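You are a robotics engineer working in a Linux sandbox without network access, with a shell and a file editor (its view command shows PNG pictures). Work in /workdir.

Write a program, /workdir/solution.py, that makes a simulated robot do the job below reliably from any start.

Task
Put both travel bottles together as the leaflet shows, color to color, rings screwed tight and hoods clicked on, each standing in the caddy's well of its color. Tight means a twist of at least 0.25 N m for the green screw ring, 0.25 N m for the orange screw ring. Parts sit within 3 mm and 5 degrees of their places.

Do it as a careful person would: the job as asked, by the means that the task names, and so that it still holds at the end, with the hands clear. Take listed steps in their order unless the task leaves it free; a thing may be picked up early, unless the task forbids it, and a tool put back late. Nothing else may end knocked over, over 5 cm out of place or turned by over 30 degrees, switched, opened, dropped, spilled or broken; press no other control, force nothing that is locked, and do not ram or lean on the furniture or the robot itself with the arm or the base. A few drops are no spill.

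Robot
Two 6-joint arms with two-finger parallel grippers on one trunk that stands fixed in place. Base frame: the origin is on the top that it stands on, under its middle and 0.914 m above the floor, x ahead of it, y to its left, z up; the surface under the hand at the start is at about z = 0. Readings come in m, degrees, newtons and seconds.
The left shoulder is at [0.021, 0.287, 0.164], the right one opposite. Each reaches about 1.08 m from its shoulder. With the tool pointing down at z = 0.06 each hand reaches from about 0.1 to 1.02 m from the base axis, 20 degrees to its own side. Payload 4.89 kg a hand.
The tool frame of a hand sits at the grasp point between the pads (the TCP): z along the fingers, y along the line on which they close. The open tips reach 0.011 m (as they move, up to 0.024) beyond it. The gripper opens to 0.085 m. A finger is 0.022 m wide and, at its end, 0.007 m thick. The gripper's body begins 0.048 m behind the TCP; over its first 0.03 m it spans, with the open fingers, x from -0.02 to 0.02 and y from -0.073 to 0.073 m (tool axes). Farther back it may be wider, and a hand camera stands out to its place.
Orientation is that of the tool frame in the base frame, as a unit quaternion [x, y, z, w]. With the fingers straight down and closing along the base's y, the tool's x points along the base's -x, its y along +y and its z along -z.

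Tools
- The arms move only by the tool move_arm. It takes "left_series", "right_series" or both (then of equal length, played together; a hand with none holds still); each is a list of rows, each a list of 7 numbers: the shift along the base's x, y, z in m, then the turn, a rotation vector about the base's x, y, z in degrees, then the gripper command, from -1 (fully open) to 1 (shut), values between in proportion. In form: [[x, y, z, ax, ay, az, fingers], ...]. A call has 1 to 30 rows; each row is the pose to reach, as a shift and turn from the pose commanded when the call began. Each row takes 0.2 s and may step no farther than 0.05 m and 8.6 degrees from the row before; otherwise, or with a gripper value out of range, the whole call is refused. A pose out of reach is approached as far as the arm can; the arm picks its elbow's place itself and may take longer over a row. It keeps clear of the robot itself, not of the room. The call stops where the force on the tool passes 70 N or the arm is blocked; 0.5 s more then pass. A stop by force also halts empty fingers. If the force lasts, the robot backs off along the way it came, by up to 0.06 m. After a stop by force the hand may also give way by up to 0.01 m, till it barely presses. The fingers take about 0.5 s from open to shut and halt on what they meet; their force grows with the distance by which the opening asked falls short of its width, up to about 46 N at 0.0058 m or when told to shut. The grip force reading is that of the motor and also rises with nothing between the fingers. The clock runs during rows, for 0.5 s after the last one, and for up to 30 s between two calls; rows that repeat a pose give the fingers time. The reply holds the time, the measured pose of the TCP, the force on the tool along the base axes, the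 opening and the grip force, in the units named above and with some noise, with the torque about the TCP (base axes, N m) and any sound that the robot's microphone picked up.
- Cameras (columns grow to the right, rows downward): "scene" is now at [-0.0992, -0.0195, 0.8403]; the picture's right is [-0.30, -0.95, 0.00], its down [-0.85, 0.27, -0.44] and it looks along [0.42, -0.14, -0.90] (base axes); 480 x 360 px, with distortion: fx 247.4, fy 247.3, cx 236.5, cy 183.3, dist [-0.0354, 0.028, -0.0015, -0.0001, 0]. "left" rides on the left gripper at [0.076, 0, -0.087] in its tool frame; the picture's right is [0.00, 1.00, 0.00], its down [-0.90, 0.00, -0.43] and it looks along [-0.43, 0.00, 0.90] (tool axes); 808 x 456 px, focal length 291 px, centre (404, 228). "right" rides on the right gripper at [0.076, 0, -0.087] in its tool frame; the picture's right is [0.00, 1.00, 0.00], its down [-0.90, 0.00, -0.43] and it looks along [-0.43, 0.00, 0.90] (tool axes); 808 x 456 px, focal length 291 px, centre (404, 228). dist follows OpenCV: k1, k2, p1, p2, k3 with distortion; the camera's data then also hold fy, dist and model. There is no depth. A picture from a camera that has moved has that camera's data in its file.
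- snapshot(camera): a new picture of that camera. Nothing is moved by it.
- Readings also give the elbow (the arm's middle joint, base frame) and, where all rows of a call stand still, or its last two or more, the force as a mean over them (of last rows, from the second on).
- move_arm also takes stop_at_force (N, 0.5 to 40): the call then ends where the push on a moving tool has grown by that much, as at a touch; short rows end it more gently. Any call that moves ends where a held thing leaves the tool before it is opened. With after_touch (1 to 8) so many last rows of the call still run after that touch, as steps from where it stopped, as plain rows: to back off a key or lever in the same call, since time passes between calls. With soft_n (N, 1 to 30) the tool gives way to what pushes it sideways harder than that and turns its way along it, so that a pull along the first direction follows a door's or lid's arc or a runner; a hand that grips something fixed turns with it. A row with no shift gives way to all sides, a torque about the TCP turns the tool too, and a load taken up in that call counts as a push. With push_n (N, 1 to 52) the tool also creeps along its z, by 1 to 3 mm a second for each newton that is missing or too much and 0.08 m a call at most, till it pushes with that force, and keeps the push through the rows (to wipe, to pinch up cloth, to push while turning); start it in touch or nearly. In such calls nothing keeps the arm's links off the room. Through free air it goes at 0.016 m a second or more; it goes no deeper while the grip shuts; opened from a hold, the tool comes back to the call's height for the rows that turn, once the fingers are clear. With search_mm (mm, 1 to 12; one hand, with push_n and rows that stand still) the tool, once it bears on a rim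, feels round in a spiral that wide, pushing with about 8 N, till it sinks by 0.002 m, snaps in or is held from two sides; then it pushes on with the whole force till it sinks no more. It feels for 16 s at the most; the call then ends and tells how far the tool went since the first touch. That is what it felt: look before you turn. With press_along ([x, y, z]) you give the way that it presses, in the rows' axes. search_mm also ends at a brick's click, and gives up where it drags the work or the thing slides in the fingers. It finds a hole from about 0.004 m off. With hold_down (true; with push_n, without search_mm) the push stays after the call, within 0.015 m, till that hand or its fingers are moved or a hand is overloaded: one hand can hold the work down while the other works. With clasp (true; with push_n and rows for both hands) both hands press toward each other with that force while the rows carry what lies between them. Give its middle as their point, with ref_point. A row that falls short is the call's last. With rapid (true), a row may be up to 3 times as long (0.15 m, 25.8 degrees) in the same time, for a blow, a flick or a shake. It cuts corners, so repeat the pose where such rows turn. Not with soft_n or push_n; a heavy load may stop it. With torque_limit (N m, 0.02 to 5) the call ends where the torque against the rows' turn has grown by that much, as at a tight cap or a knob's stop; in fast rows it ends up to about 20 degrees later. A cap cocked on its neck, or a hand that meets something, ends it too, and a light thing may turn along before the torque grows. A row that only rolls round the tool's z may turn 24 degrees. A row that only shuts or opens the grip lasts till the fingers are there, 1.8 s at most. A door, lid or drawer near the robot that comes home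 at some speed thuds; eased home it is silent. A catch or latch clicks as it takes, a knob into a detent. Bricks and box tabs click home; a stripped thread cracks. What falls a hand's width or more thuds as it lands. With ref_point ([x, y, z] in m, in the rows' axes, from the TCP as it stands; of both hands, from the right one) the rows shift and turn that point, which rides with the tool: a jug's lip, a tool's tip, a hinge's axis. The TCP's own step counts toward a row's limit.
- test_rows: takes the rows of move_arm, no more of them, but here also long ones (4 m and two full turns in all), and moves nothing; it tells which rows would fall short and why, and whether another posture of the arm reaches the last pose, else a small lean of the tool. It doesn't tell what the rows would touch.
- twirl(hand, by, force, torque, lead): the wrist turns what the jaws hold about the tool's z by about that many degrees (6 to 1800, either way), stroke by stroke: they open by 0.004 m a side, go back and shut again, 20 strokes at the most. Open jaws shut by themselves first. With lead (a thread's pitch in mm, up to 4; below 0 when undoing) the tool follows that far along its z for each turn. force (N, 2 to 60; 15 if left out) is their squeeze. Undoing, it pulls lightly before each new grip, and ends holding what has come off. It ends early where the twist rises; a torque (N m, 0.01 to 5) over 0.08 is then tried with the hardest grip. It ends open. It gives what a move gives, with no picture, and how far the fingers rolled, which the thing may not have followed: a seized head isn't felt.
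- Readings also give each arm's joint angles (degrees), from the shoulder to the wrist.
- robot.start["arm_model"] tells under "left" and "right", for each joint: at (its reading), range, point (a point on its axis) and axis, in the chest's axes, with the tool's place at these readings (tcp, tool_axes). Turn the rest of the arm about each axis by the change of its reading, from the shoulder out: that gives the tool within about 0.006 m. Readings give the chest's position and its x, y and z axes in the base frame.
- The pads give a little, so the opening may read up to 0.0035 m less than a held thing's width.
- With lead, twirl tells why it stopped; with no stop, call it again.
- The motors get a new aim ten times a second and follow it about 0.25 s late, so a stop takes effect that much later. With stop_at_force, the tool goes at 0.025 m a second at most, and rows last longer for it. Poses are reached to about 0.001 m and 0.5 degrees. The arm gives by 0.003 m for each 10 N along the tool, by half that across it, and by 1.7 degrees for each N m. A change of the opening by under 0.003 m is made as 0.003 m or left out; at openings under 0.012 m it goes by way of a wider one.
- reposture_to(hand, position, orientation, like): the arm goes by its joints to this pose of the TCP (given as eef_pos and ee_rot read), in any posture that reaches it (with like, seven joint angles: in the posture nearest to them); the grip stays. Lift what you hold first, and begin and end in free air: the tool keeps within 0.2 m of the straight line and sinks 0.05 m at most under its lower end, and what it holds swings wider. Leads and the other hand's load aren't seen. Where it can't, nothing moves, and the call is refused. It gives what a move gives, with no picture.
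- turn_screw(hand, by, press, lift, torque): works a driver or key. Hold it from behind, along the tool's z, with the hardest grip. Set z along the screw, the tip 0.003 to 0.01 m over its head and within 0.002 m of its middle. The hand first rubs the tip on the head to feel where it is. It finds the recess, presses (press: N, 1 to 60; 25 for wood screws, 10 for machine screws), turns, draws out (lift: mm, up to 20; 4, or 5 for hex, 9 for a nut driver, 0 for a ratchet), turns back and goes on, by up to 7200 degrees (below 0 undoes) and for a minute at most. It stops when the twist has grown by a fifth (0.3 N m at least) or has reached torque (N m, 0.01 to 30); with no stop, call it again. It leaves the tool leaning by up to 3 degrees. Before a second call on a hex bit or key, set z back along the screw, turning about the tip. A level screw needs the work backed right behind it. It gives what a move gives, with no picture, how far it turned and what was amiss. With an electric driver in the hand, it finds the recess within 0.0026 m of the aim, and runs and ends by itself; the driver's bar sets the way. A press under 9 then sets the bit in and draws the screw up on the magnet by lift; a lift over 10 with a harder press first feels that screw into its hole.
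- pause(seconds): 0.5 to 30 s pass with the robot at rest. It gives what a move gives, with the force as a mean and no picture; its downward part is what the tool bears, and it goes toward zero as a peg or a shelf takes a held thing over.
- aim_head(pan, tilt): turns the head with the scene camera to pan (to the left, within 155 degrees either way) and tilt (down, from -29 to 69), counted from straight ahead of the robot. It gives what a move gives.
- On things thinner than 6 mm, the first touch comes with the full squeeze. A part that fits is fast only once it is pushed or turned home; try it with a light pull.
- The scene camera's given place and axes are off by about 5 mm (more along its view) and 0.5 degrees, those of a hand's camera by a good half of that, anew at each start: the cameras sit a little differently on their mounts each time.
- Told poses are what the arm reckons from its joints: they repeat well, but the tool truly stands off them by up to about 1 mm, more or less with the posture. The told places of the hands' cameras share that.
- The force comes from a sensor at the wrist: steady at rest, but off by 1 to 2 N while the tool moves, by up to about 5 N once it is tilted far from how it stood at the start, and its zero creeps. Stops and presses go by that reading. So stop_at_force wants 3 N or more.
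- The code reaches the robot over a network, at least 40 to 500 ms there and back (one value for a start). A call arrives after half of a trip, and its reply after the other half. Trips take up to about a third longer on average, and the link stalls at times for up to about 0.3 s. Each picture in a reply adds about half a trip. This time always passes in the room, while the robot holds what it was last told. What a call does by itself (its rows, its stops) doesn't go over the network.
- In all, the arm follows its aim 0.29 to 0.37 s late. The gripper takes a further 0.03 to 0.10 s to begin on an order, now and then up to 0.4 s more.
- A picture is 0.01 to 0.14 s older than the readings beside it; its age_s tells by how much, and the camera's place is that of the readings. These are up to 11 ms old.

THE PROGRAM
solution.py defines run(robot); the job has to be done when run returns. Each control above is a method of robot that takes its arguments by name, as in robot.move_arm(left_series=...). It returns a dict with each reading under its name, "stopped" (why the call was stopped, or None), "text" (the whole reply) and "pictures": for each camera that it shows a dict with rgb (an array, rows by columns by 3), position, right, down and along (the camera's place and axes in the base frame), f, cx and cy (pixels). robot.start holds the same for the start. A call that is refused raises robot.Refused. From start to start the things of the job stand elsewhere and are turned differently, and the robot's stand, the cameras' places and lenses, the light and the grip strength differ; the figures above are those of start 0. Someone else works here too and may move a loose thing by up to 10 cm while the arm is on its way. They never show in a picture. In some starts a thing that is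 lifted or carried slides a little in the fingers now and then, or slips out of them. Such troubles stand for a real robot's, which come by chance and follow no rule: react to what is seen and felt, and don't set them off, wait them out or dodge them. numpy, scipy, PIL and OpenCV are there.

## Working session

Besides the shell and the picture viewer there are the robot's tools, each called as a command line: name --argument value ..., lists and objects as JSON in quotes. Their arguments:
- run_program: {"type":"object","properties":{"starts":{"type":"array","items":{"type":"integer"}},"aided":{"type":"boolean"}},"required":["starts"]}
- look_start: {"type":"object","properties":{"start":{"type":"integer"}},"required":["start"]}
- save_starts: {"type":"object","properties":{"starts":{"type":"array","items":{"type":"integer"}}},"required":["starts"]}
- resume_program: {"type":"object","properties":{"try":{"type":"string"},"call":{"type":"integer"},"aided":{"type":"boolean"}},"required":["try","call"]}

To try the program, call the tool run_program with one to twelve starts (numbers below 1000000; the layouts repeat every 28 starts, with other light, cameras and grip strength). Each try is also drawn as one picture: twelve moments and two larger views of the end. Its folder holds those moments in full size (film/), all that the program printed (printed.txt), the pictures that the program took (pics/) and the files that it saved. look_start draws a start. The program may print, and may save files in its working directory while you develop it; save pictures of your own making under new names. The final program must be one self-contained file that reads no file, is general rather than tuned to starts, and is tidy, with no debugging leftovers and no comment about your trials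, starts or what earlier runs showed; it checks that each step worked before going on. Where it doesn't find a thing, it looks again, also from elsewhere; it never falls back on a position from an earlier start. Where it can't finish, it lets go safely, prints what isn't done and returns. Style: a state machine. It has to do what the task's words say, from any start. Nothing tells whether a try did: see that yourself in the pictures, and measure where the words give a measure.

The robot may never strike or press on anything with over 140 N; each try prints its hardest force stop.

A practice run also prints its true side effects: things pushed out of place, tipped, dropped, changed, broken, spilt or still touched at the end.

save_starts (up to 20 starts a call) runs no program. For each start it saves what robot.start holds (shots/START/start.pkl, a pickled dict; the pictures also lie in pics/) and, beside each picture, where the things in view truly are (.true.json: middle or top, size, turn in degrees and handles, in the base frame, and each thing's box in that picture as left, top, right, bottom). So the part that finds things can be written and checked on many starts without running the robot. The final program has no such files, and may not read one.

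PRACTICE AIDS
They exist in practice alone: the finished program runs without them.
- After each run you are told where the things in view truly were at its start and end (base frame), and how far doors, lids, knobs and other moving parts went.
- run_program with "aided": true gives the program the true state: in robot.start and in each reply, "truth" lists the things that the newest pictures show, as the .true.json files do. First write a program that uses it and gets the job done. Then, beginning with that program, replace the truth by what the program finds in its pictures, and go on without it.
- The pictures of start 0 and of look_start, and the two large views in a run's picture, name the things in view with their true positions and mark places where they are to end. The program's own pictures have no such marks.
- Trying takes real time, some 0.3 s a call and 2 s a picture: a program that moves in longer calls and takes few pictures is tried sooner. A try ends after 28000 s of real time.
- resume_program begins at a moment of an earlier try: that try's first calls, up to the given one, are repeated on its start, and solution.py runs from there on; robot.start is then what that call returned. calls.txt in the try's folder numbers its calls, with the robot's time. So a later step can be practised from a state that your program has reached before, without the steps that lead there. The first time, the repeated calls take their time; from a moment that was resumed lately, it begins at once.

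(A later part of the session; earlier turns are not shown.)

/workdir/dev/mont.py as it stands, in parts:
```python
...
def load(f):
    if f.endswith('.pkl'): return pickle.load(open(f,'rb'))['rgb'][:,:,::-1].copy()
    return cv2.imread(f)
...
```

```bash
cd /workdir; ls; ls dev runs; cat dev/lib.py; cat dev/kin.py
```

```text
dev
pics
runs
shots
solution.py
start0
tmp
dev:
__pycache__
kin.py
lib.py
mont.py
rect.py

runs:
002_start1
004_start0
005_start0
006_start24
007_start24
008_start24
009_start24
010_start24
011_start24
012_start24
013_start24
014_start24
015_start24
016_start3
import numpy as np, time, os, pickle, json
from scipy.spatial.transform import Rotation as Rot
Z=np.array([0,0,1.])
def down(yaw, tilt=0, roll=0):
    # yaw 0: camera on the -x side; tilt: fingers lean toward the yaw direction
    return (Rot.from_euler('z', yaw, degrees=True) * Rot.from_euler('y', -tilt, degrees=True)* Rot.from_euler('x', roll, degrees=True) * Rot.from_quat([0,1,0,0])).as_matrix()
M=np.diag([1,-1,1.])
B=np.array([0.06,-0.42,0.164])
def fk(h,q):
    q=np.radians(q); u=np.array([np.cos(q[0]),np.sin(q[0]),0]); n=np.array([-np.sin(q[0]),np.cos(q[0]),0])
    e=B+0.425*(np.sin(q[1])*u+np.cos(q[1])*Z); w=e+0.392*(np.sin(q[1]+q[2])*u+np.cos(q[1]+q[2])*Z)
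    ph=q[1]+q[2]-q[3]; a=np.cos(ph)*u-np.sin(ph)*Z; t0=-(np.cos(ph)*Z+np.sin(ph)*u)
    t=np.sin(q[4])*t0+np.cos(q[4])*n
    p=w+0.134*n+0.1*a+0.242*t
    x=-a*np.cos(q[5])-np.cross(t,a)*np.sin(q[5])
    if h=='left': p,x,t=M@p,M@x,M@t
    return p,np.stack([x,np.cross(t,x),t],1)
def q6(r,h):
    q=r[h+'_joint angles']; return np.array([q[0],q[1],q[3],q[4],q[5],q[6]])
class A:
    def __init__(s, robot):
        s.r=robot; s.last=robot.start; s.n=0; s.g={h:(-1 if robot.start[h+'_grip_width']>0.08 else 1) for h in ('left','right')}; s.truth={}
        s.note(robot.start)
    def note(s,r):
        for t in r.get('truth',[]):
            L=s.truth.setdefault(t['name'],[])
            if t['name'] in('bottle vent','bottle teat'):
                L[:]=[x for x in L if np.linalg.norm(np.array(x['centre'])-t['centre'])>0.02]+[t]
            else: L[:]=[t]
    def pose(s,h): return np.array(s.last[h+'_eef_pos']), Rot.from_quat(s.last[h+'_ee_rot']).as_matrix()
    def rows(s, h, p, R, g, step=0.04,astep=8):
        p0,R0=s.pose(h)
        if R is None: R=R0
        d=np.array(p)-p0; rv=np.degrees(Rot.from_matrix(R@R0.T).as_rotvec())
        n=int(max(np.linalg.norm(d)/step, np.linalg.norm(rv)/astep, 0))+1
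        return [[float(x) for x in [*(d*k/n), *(rv*k/n), g]] for k in range(1,n+1)]
    def rep(s,h,tag):
        r=s.last; s.note(r)
        extra=[l for l in r['text'].split('\n') if not l.startswith(('left_','right_','chest','head','clock')) and 'joints allow' not in l]
        print(tag,h,r[h+'_eef_pos'],'F',r[h+'_ft_force'],'T',r[h+'_ft_torque'],'w',r[h+'_grip_width'],r[h+'_gripper_force'],'t',r['clock'],extra)
    def go(s,h,p,R=None,g=None,step=0.04,hold=0,**kw):
        if g is not None: s.g[h]=g
        rows=s.rows(h,p,R,s.g[h],step)
        if len(rows)>30:
            s.last=s.r.move_arm(**{h+'_series':rows[:30]},**kw); return s.go(h,p,R,g,step,hold,**kw)
        rows+=[rows[-1]]*hold
        s.last=s.r.move_arm(**{h+'_series':rows},**kw)
        s.rep(h,'go %s'%np.round(p,4))
        return s.last
    def raw(s,h,rows,**kw):
        s.g[h]=rows[-1][6]
        s.last=s.r.move_arm(**{h+'_series':[[float(x) for x in r] for r in rows]},**kw); s.rep(h,'raw'); return s.last
    def grip(s,h,w):
        g=1-2*w/0.085
        return s.raw(h,[[0,0,0,0,0,0,g]]*2)
    def snap(s,c,tag=''):
        r=s.r.snapshot(camera=c); s.note(r)
        p=dict(r['pictures'][c]); p['truth']=r.get('truth'); p['last']={k:v for k,v in s.last.items() if k not in('pictures','truth')}; p['cam']=c
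        pickle.dump(p,open('p%02d_%s%s.pkl'%(s.n,c,tag),'wb')); s.n+=1
        return p
    def show(s,c,*words):
        p=s.snap(c)
        for t in p['truth']:
            if any(w in t['name'] for w in words): print('   ',t['name'],t['centre'],'yaw',t.get('yaw'),'tilt',t.get('tilt'),t.get('foot_top_z'))
def look_at(c, target, dist, yaw, tilt):
    """TCP pose that puts the camera at dist from target, along its axis"""
    R=down(yaw,tilt); along=R@np.array([-0.429,0,0.903])
    return np.array(target)-dist*along-R@np.array([0.076,0,-0.087]),R
def survey(a):
    for h in ('left','right'):
        p,R=a.pose(h); a.go(h,[p[0],p[1],0.42])
    a.go('left',[0.5,0.5,0.45],down(0,-15)); a.go('right',[0.5,-0.5,0.45],down(0,-15))
    for h,sg in (('left',1),('right',-1)):
        a.snap(h)
        a.go(h,[0.42,sg*0.22,0.45],down(0,-25)); a.snap(h)
        a.go(h,[0.22,sg*0.05,0.40],down(-sg*20,-25)); a.snap(h)
        a.go(h,[0.40,sg*0.45,0.42],down(sg*20,-30)); a.snap(h)
        a.go(h,[0.5,sg*0.5,0.45],down(0,-15))
    a.snap('scene')
    json.dump(a.truth,open('truth.json','w'))
def pick(a,h,xy,z,w,yaw=0,pre=0.085):
    a.go(h,[*xy,0.25],down(yaw),g=1-2*pre/0.085)
    a.go(h,[*xy,z],step=0.03); a.grip(h,w); a.go(h,[*xy,0.25],step=0.03)
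def put(a,h,xy,z,tag,yaw=0,op=0.085,F=5,above=0.02):
    a.go(h,[*xy,0.25],down(yaw)); a.snap(h,tag)
    a.go(h,[*xy,z+above],step=0.03); a.snap(h,tag); a.snap('left' if h=='right' else 'right',tag)
    a.go(h,[*xy,z-0.006],stop_at_force=F); a.show(h,tag)
    a.grip(h,op); a.go(h,[*xy,0.22],step=0.03); a.show(h,tag); a.snap('left' if h=='right' else 'right',tag)
import numpy as np
from scipy.spatial.transform import Rotation as Rot
UP=np.array([0,0,1.]); MIRROR=np.array([1,-1,1.])
SHOULDER=np.array([0.06,-0.42,0.164])
LO=np.array([-170,-95,2,-66,-170,-175.]); HI=np.array([170,112,164,273,170,175.])
def frames(q):
    q=np.radians(np.atleast_2d(q)); c,s=np.cos(q.T)[...,None],np.sin(q.T)[...,None]; o=0*c[0]
    u=np.hstack([c[0],s[0],o]); n=np.hstack([-s[0],c[0],o])
    fore=(q[:,1]+q[:,2])[:,None]; ph=fore-q[:,3:4]
    d1=s[1]*u+c[1]*UP; d2=np.sin(fore)*u+np.cos(fore)*UP
    e=SHOULDER+0.425*d1; w=e+0.392*d2
    a=np.cos(ph)*u-np.sin(ph)*UP; t=-s[4]*(np.cos(ph)*UP+np.sin(ph)*u)+c[4]*n
    x=-a*c[5]-np.cross(t,a)*s[5]
    w2=w+0.134*n; w3=w2+0.1*a
    return dict(n=n,e=e,w=w,w2=w2,w3=w3,a=a,t=t,x=x,p=w3+0.242*t,d1=d1,d2=d2)
def ik(h,p,R,flip=1):
    x,t=R[:,0],R[:,2]
    if h=='left': p,x,t=p*MIRROR,x*MIRROR,t*MIRROR
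    w3=p-0.242*t-SHOULDER; D=np.hypot(w3[0],w3[1])
    if D<0.14: return None
    q1=np.arctan2(w3[1],w3[0])-np.arcsin(0.134/D)
    u=np.array([np.cos(q1),np.sin(q1),0]); n=np.array([-u[1],u[0],0])
    q5=flip*np.arccos(t@n); t0=(t-(t@n)*n)/np.sin(q5); ph=np.arctan2(-t0@u,-t0[2])
    a=np.cos(ph)*u-np.sin(ph)*UP; w=w3-0.1*a; r,z=w@u,w[2]
    c=(r*r+z*z-0.425**2-0.392**2)/(2*0.425*0.392)
    if abs(c)>1: return None
    q3=np.arccos(c); q2=np.arctan2(r,z)-np.arctan2(0.392*np.sin(q3),0.425+0.392*c)
    q6=np.arctan2(-x@np.cross(t,a),-x@a)
    q=np.degrees([q1,q2,q3,q2+q3-ph,q5,q6]); q=(q-(LO+HI)/2+180)%360-180+(LO+HI)/2
    return q if np.all((q>LO)&(q<HI)) else None
def segs(h,q):
    f={k:v[0] for k,v in frames(q).items()}; n,t,a,x=f['n'],f['t'],f['a'],f['x']; y=np.cross(t,x); S=SHOULDER; p=f['p']
    L=dict(base=(S*[1,1,0],S+0.02*UP,0.06),sh=(S+0.038*n,S+0.158*n,0.06),up=(S+0.138*n,S+0.138*n+0.4*f['d1'],0.05),
      el=(f['e']+0.027*n,f['e']+0.147*n,0.055),fo=(f['e']+0.007*n+0.01*f['d2'],f['w']+0.007*n,0.038),
      w1=(f['w']-0.013*n,f['w']+0.127*n,0.04),w2=(f['w2']-0.01*a,f['w2']+0.11*a,0.04),w3=(f['w3']-0.02*t,f['w3']+0.06*t,0.04),
      gb=(f['w3']+0.08*t,p-0.085*t,0.04),kn=(p-0.055*t-0.053*y,p-0.055*t+0.053*y,0.02),f1=(p-0.04*t+0.055*y,p+0.048*y,0.011),f2=(p-0.04*t-0.055*y,p-0.048*y,0.011),
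      cam=(p-0.1*t+0.08*x,p-0.1*t+0.04*x,0.02))
    m=MIRROR if h=='left' else 1
    return {k:(v[0]*m,v[1]*m,v[2]) for k,v in L.items()}
POLE=dict(foot=(np.array([0,0,0.]),np.array([0,0,0.04]),0.05),plate=(np.array([-0.09,0,0.095]),np.array([0.06,0,0.095]),0.028),mast=(np.array([-0.01,0,0.1]),np.array([-0.155,0,0.68]),0.02),head=(np.array([-0.13,-0.04,0.86]),np.array([-0.13,0.04,0.86]),0.05))
T=np.linspace(0,1,25)[:,None]
def sd(A,B):
    P=A[0]+T*(A[1]-A[0]); d=B[1]-B[0]; s=np.clip((P-B[0])@d/(d@d),0,1)
    return np.linalg.norm(P-B[0]-s[:,None]*d,axis=1).min()-A[2]-B[2]
OWN=[(a,b) for a in ('w1','w2','w3','gb','kn','f1','f2','cam') for b in ('base','sh','up')]+[(a,'fo') for a in ('w3','gb','kn','f1','f2','cam')]+[('fo','base'),('fo','sh'),('cam','w1'),('cam','w2')]
def dists(h,q,qo):
    A=segs(h,q); O=segs('left' if h=='right' else 'right',qo); D={}
    for a,b in OWN: D['own',a,b]=sd(A[a],A[b])
    for a in A:
        if a=='base': continue
        for b in O: D['oth',a,b]=sd(A[a],O[b])
        for b in POLE: D['pole',a,b]=sd(A[a],POLE[b])
    return D
```

```bash
cd /workdir; python3 -c "
import pickle,json
s=pickle.load(open('shots/0/start.pkl','rb'))
for k,v in s.items():
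    if k=='pictures':
        for c,p in v.items(): print(c,{a:(b.shape if hasattr(b,'shape') and b.ndim>1 else b) for a,b in p.items()})
    else: print(k,v)
"; cat shots/0/pics/000_scene.true.json | head -c 5000
```

```text
stopped None
text clock: 0.0
left_eef_pos: [0.6022, 0.1224, 0.2669]
left_ee_rot: [0.0, 1.0, 0.0, 0.0]
left_ft_force: [0.0, 0.0, 0.0]
left_ft_torque: [0.0, 0.0, 0.0]
left_grip_width: 0.0853
left_gripper_force: 0.0
left_joint angles: [16.2, 16.0, 0.0, 83.4, 99.3, 90.0, 16.2]
left_elbow: [0.17, 0.381, 0.5729]
right_eef_pos: [0.6088, -0.4204, 0.3168]
right_ee_rot: [0.0, 1.0, 0.0, 0.0]
right_ft_force: [0.0, 0.0, 0.0]
right_ft_torque: [0.0, 0.0, 0.0]
right_grip_width: 0.0853
right_gripper_force: 0.0
right_joint angles: [-14.2, 5.6, 0.0, 88.6, 94.1, 90.0, -14.2]
right_elbow: [0.1021, -0.423, 0.5869]
chest position: [-0.0001, -0.0001, 0.1639]
chest axes: [[1.0, 0.0, 0.0], [0.0, 1.0, 0.0], [0.0, 0.0, 1.0]]
head pan, tilt: [-17.8, 63.7]
clock 0.0
left_eef_pos [0.6022, 0.1224, 0.2669]
left_ee_rot [0.0, 1.0, 0.0, 0.0]
left_ft_force [0.0, 0.0, 0.0]
left_ft_torque [0.0, 0.0, 0.0]
left_grip_width 0.0853
left_gripper_force 0.0
left_joint angles [16.2, 16.0, 0.0, 83.4, 99.3, 90.0, 16.2]
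left_elbow [0.17, 0.381, 0.5729]
right_eef_pos [0.6088, -0.4204, 0.3168]
right_ee_rot [0.0, 1.0, 0.0, 0.0]
right_ft_force [0.0, 0.0, 0.0]
right_ft_torque [0.0, 0.0, 0.0]
right_grip_width 0.0853
right_gripper_force 0.0
right_joint angles [-14.2, 5.6, 0.0, 88.6, 94.1, 90.0, -14.2]
right_elbow [0.1021, -0.423, 0.5869]
chest position [-0.0001, -0.0001, 0.1639]
chest axes [[1.0, 0.0, 0.0], [0.0, 1.0, 0.0], [0.0, 0.0, 1.0]]
head pan, tilt [-17.8, 63.7]
scene {'position': array([-0.0992, -0.0195,  0.8403]), 'right': array([-0.305 , -0.9523,  0.    ]), 'down': array([-0.8536,  0.2734, -0.4435]), 'along': array([ 0.4224, -0.1353, -0.8963]), 'f': 247.4, 'cx': 236.5, 'cy': 183.3, 'fy': 247.3, 'dist': array([-0.0354,  0.028 , -0.0015, -0.0001,  0.    ]), 'model': 'radial', 'age_s': 0.044, 'rgb': (360, 480, 3)}
right {'position': array([ 0.5328, -0.4198,  0.403 ]), 'right': array([-4.e-04,  1.e+00,  5.e-04]), 'down': array([9.030e-01, 1.000e-04, 4.296e-01]), 'along': array([ 4.296e-01,  7.000e-04, -9.030e-01]), 'f': 291.2, 'cx': 404.0, 'cy': 228.0, 'age_s': 0.031, 'rgb': (456, 808, 3)}
left {'position': array([0.5263, 0.1221, 0.3538]), 'right': array([-6.e-04,  1.e+00,  3.e-04]), 'down': array([9.036e-01, 4.000e-04, 4.284e-01]), 'along': array([ 4.284e-01,  5.000e-04, -9.036e-01]), 'f': 291.2, 'cx': 404.0, 'cy': 228.0, 'age_s': 0.037, 'rgb': (456, 808, 3)}
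arm_model {'left': {'at': [16.23, 15.99, 0.0, 83.35, 99.3, 89.99, 16.23], 'range': [[-170.0, 170.0], [-95.0, 112.0], [0.0, 0.0], [2.0, 164.0], [-66.0, 273.0], [-170.0, 170.0], [-175.0, 175.0]], 'point': [[0.06, 0.42, 0.0], [0.0214, 0.2875, 0.0], [0.0214, 0.2875, 0.0], [0.1705, 0.3805, 0.4086], [0.5418, 0.2724, 0.345], [0.5063, 0.1505, 0.345], [0.6023, 0.1225, 0.2449]], 'axis': [[0.0, 0.0, -1.0], [0.2796, 0.9601, 0.0], [0.0, 0.0, 0.0], [0.2796, 0.9601, 0.0], [-0.2796, -0.9601, 0.0], [0.9601, -0.2796, -0.0008], [0.0008, 0.0, 1.0]], 'slides': [False, False, False, False, False, False, False], 'tcp': [0.6021, 0.1225, 0.1028], 'tool_axes': [[-1.0, 0.0, 0.0008], [0.0, 1.0, 0.0], [-0.0008, 0.0, -1.0]]}, 'right': {'at': [-14.17, 5.56, 0.0, 88.57, 94.14, 89.99, -14.18], 'range': [[-170.0, 170.0], [-95.0, 112.0], [0.0, 0.0], [2.0, 164.0], [-66.0, 273.0], [-170.0, 170.0], [-175.0, 175.0]], 'point': [[0.06, -0.42, 0.0], [0.0938, -0.2862, 0.0], [0.0938, -0.2862, 0.0], [0.1016, -0.4233, 0.423], [0.4807, -0.519, 0.3948], [0.5118, -0.3959, 0.3948], [0.6088, -0.4204, 0.2948]], 'axis': [[0.0, 0.0, 1.0], [0.2449, 0.9696, 0.0], [0.0, 0.0, 0.0], [0.2449, 0.9696, 0.0], [-0.2449, -0.9696, 0.0], [-0.9696, 0.2449, -0.0002], [0.0003, 0.0001, -1.0]], 'slides': [False, False, False, False, False, False, False], 'tcp': [0.6088, -0.4204, 0.1528], 'tool_axes': [[-1.0, -0.0002, -0.0003], [-0.0002, 1.0, 0.0001], [0.0003, 0.0001, -1.0]]}}
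{"time_s": 0.0, "things": [{"name": "bottle caddy", "centre": [0.267, -0.042, 0.019], "size": [0.19, 0.09, 0.038], "yaw": 36.0, "tilt": 0, "foot_top_z": [0.0, 0.038], "box": [187, 179, 236, 222]}, {"name": "green travel bottle", "centre": [0.17, -0.491, 0.053], "size": [0.055, 0.055, 0.105], "yaw": -55.0, "tilt": 0, "foot_top_z": [0.0, 0.105], "box": [333, 172, 349, 186]}, {"name": "bottle vent", "centre": [0.481, -0.125, 0.036], "size": [0.041, 0.041, 0.073], "yaw": 10.0, "tilt": 0, "foot_top_z": [0.0, 0.073], "box": [211, 136, 221, 150]}, {"name": "orange travel bottle", "centre": [0.119, 0.106, 0.053], "size": [0.055, 0.055, 0.105], "yaw": 126.0, "tilt": 0, "foot_top_z": [0.0, 0.105], "box": [166, 237, 188, 260]}, {"name": "bottle vent", "centre": [0.575, -0.192, 0.036], "size": [0.041, 0.041, 0.073], "yaw": -57.0, "tilt": 0, "foot_top_z": [0.0, 0.073], "box": [221, 115, 231, 129]}, {"name": "bottle teat", "centre": [0.208, 0.133, 0.02], "size": [0.041, 0.041, 0.04], "yaw": 169.0, "tilt": 0, "foot_top_z": [0.0, 0.04], "box": [161, 224, 173, 235]}, {"name": "green screw ring", "centre": [0.254, -0.354, 0.01], "size": [0.057, 0.057, 0.019], "yaw": 29.0, "tilt": 0, "foot_top_z": [0.0, 0.019], "box": [283, 173, 297, 187]}, {"name": "green bottle hood", "centre": [0.068, -0.21, 0.028], "size": [0.059, 0.059, 0.056], "yaw": 77.0, "tilt": 0, "foot_top_z": [0.0, 0.056], "box": [264, 227, 283, 246]}, {"name": "orange screw ring", "centre": [0.282, 0.229, 0.01], "size": [0.057, 0.057, 0.019], "yaw": 67.0, "tilt": 0, "foot_top_z": [0.0, 0.019], "box": [128, 210, 145, 226]}, {"name": "orange bottle hood", "centre": [0.239, -0.247, 0.028], "size": [0.059, 0.059, 0.056], "yaw": 81.0, "tilt": 0, "foot_top_z": [0.0, 0.056], "box": [258, 181, 274, 199]}, {"name": "scanner cradle plug",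 "centre": [0.68, 0.03, 0.068], "size": [0.026, 0.045, 0.045], "yaw": 90.0, "tilt": 90, "foot_top_z": [0.045, 0.09]}, {"name": "bottle leaflet", "centre": [0.498, 0.217, 0.133], "size": [0.42, 0.193, 0.265], "yaw": -93.0, "tilt": 0, "foot_top_z": [0.0, 0.265], "box": [29, 98, 189, 201]}, {"name": "stretch wrap roll", "centre": [0.75, -0.4, 0.075], "size": [0.08, 0.08, 0.15], "yaw": 90.0, "tilt": 0, "foot_top_z": [0.0, 0.15], "box": [249, 57, 269, 96]}, {"name": "scanner cradle cord", "centre": [0.738, 0.023, 0.011], "corners": [[0.691, 0.03, 0.038], [0.807, 0.01, 0.009], [0.807, 0.01, 0.009], [0.691, 0.03, 0.031]], "top_z": 0.045}, {"name": "label printer plug", "centre": [0.68, -0.21, 0.068], "size": [0.026, 0.045, 0.045], "yaw": 90.0, "tilt": 90, "foot_top_z": [0.045, 0.09]}, {"name": "packing tape roll", "centre": [0.78, -0.52, 0.024], "size": [0.108, 0.108, 0.048], "yaw": 90.0, "tilt": 0, "foot_top_z": [0.0, 0.048], "box": [267, 65, 292, 89]}]}
```

View /workdir/start0/pics/000_scene.png

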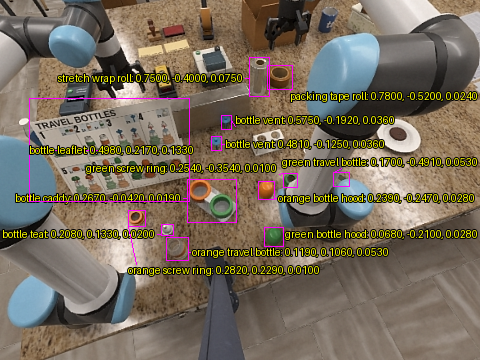

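```bash
cd /workdir; ls runs/005_start0 runs/006_start24 runs/007_start24; cat dev/mont.py; python3 dev/mont.py tmp/m.png 2 1.0 runs/005_start0/p0[0-7]*.pkl; python3 - <<'E'
import json,glob
for s in range(28):
    T={}
    for f in glob.glob(f'shots/{s}/pics/*.true.json'):
        for t in json.load(open(f))['things']:
            if 'centre' in t: T[(t['name'],tuple(t['centre']))]=t
    print(s,'; '.join(f"{k[0].replace('travel ','').replace('bottle ','').replace('screw ','')} {k[1][0]:.2f},{k[1][1]:.2f}" for k in sorted(T) if any(w in k[0] for w in('bottle','ring','drying'))))
E
```

```text
runs/005_start0:
calls.txt
film
film.png
p00_left.pkl
p01_left.pkl
p02_left.pkl
p03_left.pkl
p04_right.pkl
p05_right.pkl
p06_right.pkl
p07_right.pkl
p08_scene.pkl
pics
printed.txt
solution.py
truth.json

runs/006_start24:
calls.txt
film
film.png
p00_left.pkl
p01_left.pkl
p02_left.pkl
p03_left.pkl
p04_right.pkl
p05_right.pkl
p06_right.pkl
p07_right.pkl
p08_scene.pkl
pics
printed.txt
solution.py
truth.json

runs/007_start24:
calls.txt
film
film.png
p00_righttravel.pkl
p01_righttravel.pkl
p02_righttravel.pkl
p03_righttravel.pkl
p04_righttravel.pkl
p05_lefttravel.pkl
p06_left.pkl
p07_right.pkl
p08_rightring.pkl
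p09_rightring.pkl
p10_rightring.pkl
p11_rightring.pkl
p12_rightring.pkl
p13_leftring.pkl
p14_left.pkl
p15_right.pkl
p16_righthood.pkl
p17_righthood.pkl
p18_righthood.pkl
p19_righthood.pkl
p20_righthood.pkl
p21_lefthood.pkl
p22_left.pkl
p23_right.pkl
p24_rightteat.pkl
p25_rightteat.pkl
p26_rightteat.pkl
p27_rightteat.pkl
p28_rightteat.pkl
p29_leftteat.pkl
p30_left.pkl
p31_right.pkl
p32_rightvent.pkl
p33_rightvent.pkl
p34_rightvent.pkl
p35_rightvent.pkl
p36_rightvent.pkl
p37_leftvent.pkl
p38_left.pkl
p39_right.pkl
pics
printed.txt
solution.py
import sys,cv2,numpy as np,glob,pickle
def load(f):
    if f.endswith('.pkl'): return pickle.load(open(f,'rb'))['rgb'][:,:,::-1].copy()
    return cv2.imread(f)
out,cols,scale=sys.argv[1],int(sys.argv[2]),float(sys.argv[3])
fs=sys.argv[4:]
ims=[load(f) for f in fs]
H=max(i.shape[0] for i in ims); W=max(i.shape[1] for i in ims)
c=np.zeros((H*((len(ims)+cols-1)//cols),W*cols,3),np.uint8)
for k,(im,f) in enumerate(zip(ims,fs)):
    cv2.putText(im,f.split('/')[-1][:-4],(5,18),0,0.6,(0,255,255),2)
    c[k//cols*H:k//cols*H+im.shape[0],k%cols*W:k%cols*W+im.shape[1]]=im
cv2.imwrite(out,cv2.resize(c,None,fx=scale,fy=scale,interpolation=cv2.INTER_AREA if scale<1 else cv2.INTER_CUBIC))
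0 caddy 0.27,-0.04; leaflet 0.50,0.22; teat 0.21,0.13; vent 0.48,-0.12; vent 0.57,-0.19; green hood 0.07,-0.21; green ring 0.25,-0.35; green bottle 0.17,-0.49; orange hood 0.24,-0.25; orange ring 0.28,0.23; orange bottle 0.12,0.11
1 caddy 0.42,0.15; leaflet 0.43,0.53; teat 0.17,0.16; teat 0.21,0.22; vent 0.25,0.14; vent 0.26,-0.07; drying stand 0.38,-0.07; green hood 0.04,-0.16; green ring 0.18,-0.12; green bottle 0.17,0.05; orange hood 0.37,-0.28; orange bottle 0.22,0.34
2 caddy 0.50,-0.03; teat 0.23,0.18; teat 0.28,-0.00; vent 0.14,-0.24; vent 0.32,-0.21; green hood 0.29,-0.12; green ring 0.23,-0.24; green bottle 0.51,-0.40; orange hood 0.35,-0.46; orange ring 0.25,0.27; orange bottle 0.25,0.09
3 caddy 0.43,-0.03; leaflet 0.48,0.32; teat 0.30,0.26; teat 0.39,-0.36; vent 0.07,-0.07; vent 0.31,-0.31; drying stand 0.43,-0.23; green hood 0.21,-0.40; green ring 0.31,-0.21; green bottle 0.23,-0.08; orange hood 0.57,-0.32; orange ring 0.33,0.14; orange bottle 0.23,0.11
4 caddy 0.31,-0.07; teat 0.27,0.06; teat 0.53,-0.02; vent 0.35,0.05; vent 0.49,-0.28; drying stand 0.38,-0.23; green ring 0.14,-0.19; green bottle 0.14,-0.05; orange hood 0.29,-0.27; orange ring 0.23,0.39; orange bottle 0.00,0.11
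5 caddy 0.25,-0.12; leaflet 0.43,0.23; teat 0.14,0.28; teat 0.43,-0.50; vent 0.34,-0.25; vent 0.52,-0.16; drying stand 0.43,-0.33; green hood 0.24,-0.40; green ring 0.19,-0.55; green bottle 0.21,-0.28; orange hood 0.34,-0.40; orange ring 0.17,0.16; orange bottle 0.18,0.02
6 caddy 0.23,-0.02; leaflet 0.49,0.32; teat 0.27,0.31; teat 0.33,-0.37; vent 0.46,0.02; vent 0.58,-0.23; drying stand 0.43,-0.23; green ring 0.21,-0.38; green bottle 0.39,-0.08; orange hood 0.23,-0.24; orange ring 0.18,0.30; orange bottle 0.21,0.41; sealed water bottle 0.65,0.59
7 caddy 0.23,-0.05; leaflet 0.41,0.28; teat 0.06,0.27; teat 0.53,-0.28; vent 0.40,-0.02; vent 0.45,-0.47; green hood 0.18,-0.23; green ring 0.02,-0.29; green bottle 0.37,-0.10; orange hood 0.28,-0.25; orange ring 0.25,0.10; orange bottle 0.11,0.07
8 caddy 0.33,-0.11; leaflet 0.40,0.22; teat 0.18,0.28; teat 0.33,-0.55; vent 0.35,-0.45; vent 0.42,-0.16; green hood 0.52,-0.28; green ring 0.19,-0.15; green bottle 0.24,-0.51; orange hood 0.25,-0.31; orange ring 0.20,0.02; orange bottle 0.10,0.09
9 caddy 0.20,-0.04; teat 0.12,0.16; teat 0.56,-0.18; vent 0.21,-0.19; vent 0.51,-0.28; green hood 0.17,-0.28; green ring 0.31,-0.27; green bottle 0.41,-0.00; orange hood 0.40,-0.41; orange ring 0.29,0.15; orange bottle 0.27,0.33
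10 caddy 0.29,0.01; leaflet 0.44,0.37; teat 0.29,0.31; teat 0.31,-0.33; vent 0.20,-0.17; vent 0.43,-0.00; green hood 0.30,-0.43; green ring 0.13,0.04; green bottle 0.40,0.10; orange hood 0.22,-0.29; orange ring 0.16,0.28; orange bottle 0.27,0.17
11 caddy 0.39,-0.07; teat 0.29,-0.39; teat 0.30,0.07; vent 0.34,-0.20; vent 0.56,-0.23; drying stand 0.43,-0.23; green hood 0.02,-0.23; green ring 0.25,-0.15; green bottle 0.20,0.01; orange hood 0.24,-0.29; orange ring 0.28,0.40; orange bottle 0.17,0.16
12 caddy 0.32,0.00; leaflet 0.50,0.32; teat 0.14,-0.32; teat 0.31,0.28; vent 0.39,-0.38; vent 0.43,0.01; green hood 0.04,-0.18; green ring 0.24,-0.21; green bottle 0.42,-0.06; orange hood 0.20,-0.11; orange ring 0.21,0.20; orange bottle 0.17,0.11; sealed water bottle 0.65,0.59
13 caddy 0.42,0.07; leaflet 0.49,0.43; teat 0.25,0.38; teat 0.35,-0.29; vent 0.30,0.00; vent 0.54,-0.04; drying stand 0.43,-0.12; green hood 0.50,-0.26; green bottle 0.29,0.11; orange hood 0.21,0.01; orange ring 0.29,0.49; orange bottle 0.27,0.24
14 caddy 0.39,-0.01; leaflet 0.49,0.31; teat 0.20,0.38; teat 0.34,-0.30; vent 0.37,-0.15; vent 0.51,-0.28; drying stand 0.43,-0.23; green hood 0.20,-0.32; green ring 0.30,-0.17; green bottle 0.11,-0.17; orange hood 0.35,-0.40; orange ring 0.21,0.27; orange bottle 0.17,0.06
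15 caddy 0.34,-0.04; teat 0.27,0.17; teat 0.40,-0.34; vent 0.48,-0.09; drying stand 0.43,-0.23; green hood 0.02,-0.27; green ring 0.43,-0.43; green bottle 0.44,0.04; orange hood 0.13,-0.04; orange ring 0.15,0.23; orange bottle 0.29,0.10
16 caddy 0.33,0.09; teat 0.23,0.13; teat 0.31,0.26; vent 0.48,-0.28; vent 0.49,0.16; drying stand 0.43,-0.12; green hood 0.31,-0.29; green ring 0.14,-0.21; orange hood 0.15,-0.12; orange ring 0.31,0.45; orange bottle 0.21,0.34
17 caddy 0.33,0.09; leaflet 0.50,0.44; teat 0.33,0.23; teat 0.50,0.05; vent 0.25,-0.09; vent 0.32,-0.12; drying stand 0.43,-0.12; green hood 0.12,0.07; green ring 0.41,-0.29; green bottle 0.32,-0.29; orange hood 0.15,-0.08; orange ring 0.17,0.20; sealed water bottle 0.65,0.69
18 caddy 0.34,0.01; leaflet 0.47,0.36; teat 0.24,-0.26; teat 0.26,0.17; vent 0.49,0.04; vent 0.54,-0.21; green hood 0.13,-0.29; green ring 0.15,-0.01; green bottle 0.32,-0.24; orange hood 0.10,-0.18; orange ring 0.20,0.36; orange bottle 0.28,0.25
19 caddy 0.38,0.07; leaflet 0.47,0.47; teat 0.04,0.24; teat 0.12,-0.03; vent 0.12,-0.28; vent 0.45,-0.21; drying stand 0.41,-0.13; green hood 0.18,0.08; green ring 0.23,-0.20; green bottle 0.26,-0.10; orange hood 0.40,-0.29; orange ring 0.17,0.26; orange bottle 0.28,0.23
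20 caddy 0.24,0.02; leaflet 0.50,0.33; teat 0.28,0.36; teat 0.41,-0.01; vent 0.37,-0.33; vent 0.55,-0.16; drying stand 0.43,-0.23; green hood 0.21,-0.14; green ring 0.27,-0.34; green bottle 0.50,0.02; orange hood 0.31,-0.15; orange ring 0.27,0.14; orange bottle 0.09,0.09
21 caddy 0.23,0.17; leaflet 0.45,0.51; teat 0.03,0.28; teat 0.42,0.10; vent 0.31,0.07; vent 0.50,-0.02; drying stand 0.38,-0.07; green hood 0.10,-0.11; green ring 0.21,0.05; green bottle 0.36,-0.19; orange hood 0.24,-0.17; orange bottle 0.27,0.55
22 caddy 0.30,0.10; leaflet 0.49,0.39; teat 0.29,0.29; teat 0.53,0.08; vent 0.15,-0.05; vent 0.22,-0.27; green hood 0.29,-0.36; green ring 0.34,-0.18; green bottle 0.27,-0.07; orange hood 0.11,-0.17; orange ring 0.28,0.43; orange bottle 0.19,0.38
23 caddy 0.27,0.01; leaflet 0.49,0.37; teat 0.27,0.16; vent 0.34,-0.13; vent 0.50,-0.05; drying stand 0.43,-0.17; green hood 0.12,-0.24; green ring 0.55,-0.21; green bottle 0.40,0.07; orange hood 0.25,-0.23; orange bottle 0.12,0.13
24 caddy 0.41,0.00; leaflet 0.46,0.36; teat 0.17,0.21; teat 0.45,-0.10; vent 0.24,-0.07; vent 0.35,-0.15; green hood 0.25,-0.26; green ring 0.45,-0.37; green bottle 0.54,-0.15; orange hood 0.34,-0.27; orange ring 0.14,0.12; orange bottle 0.27,0.10
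25 caddy 0.17,0.08; teat 0.01,0.09; vent 0.16,-0.27; vent 0.46,-0.11; green hood 0.14,-0.13; green ring 0.29,-0.03; green bottle 0.40,0.10; orange hood 0.07,-0.24; orange ring 0.20,0.55; orange bottle 0.26,0.24
26 caddy 0.31,-0.14; teat 0.20,0.23; teat 0.27,0.02; vent 0.41,0.07; vent 0.45,-0.28; drying stand 0.43,-0.12; green ring 0.07,-0.10; green bottle 0.26,0.10; orange hood 0.33,-0.33; orange ring 0.33,0.35; orange bottle 0.06,0.19
27 caddy 0.32,-0.04; leaflet 0.50,0.28; teat 0.23,-0.42; teat 0.31,0.28; vent 0.49,-0.02; drying stand 0.43,-0.23; green hood 0.49,-0.38; green ring 0.57,-0.20; orange hood 0.31,-0.29; orange ring 0.15,0.24; orange bottle 0.27,0.20
```

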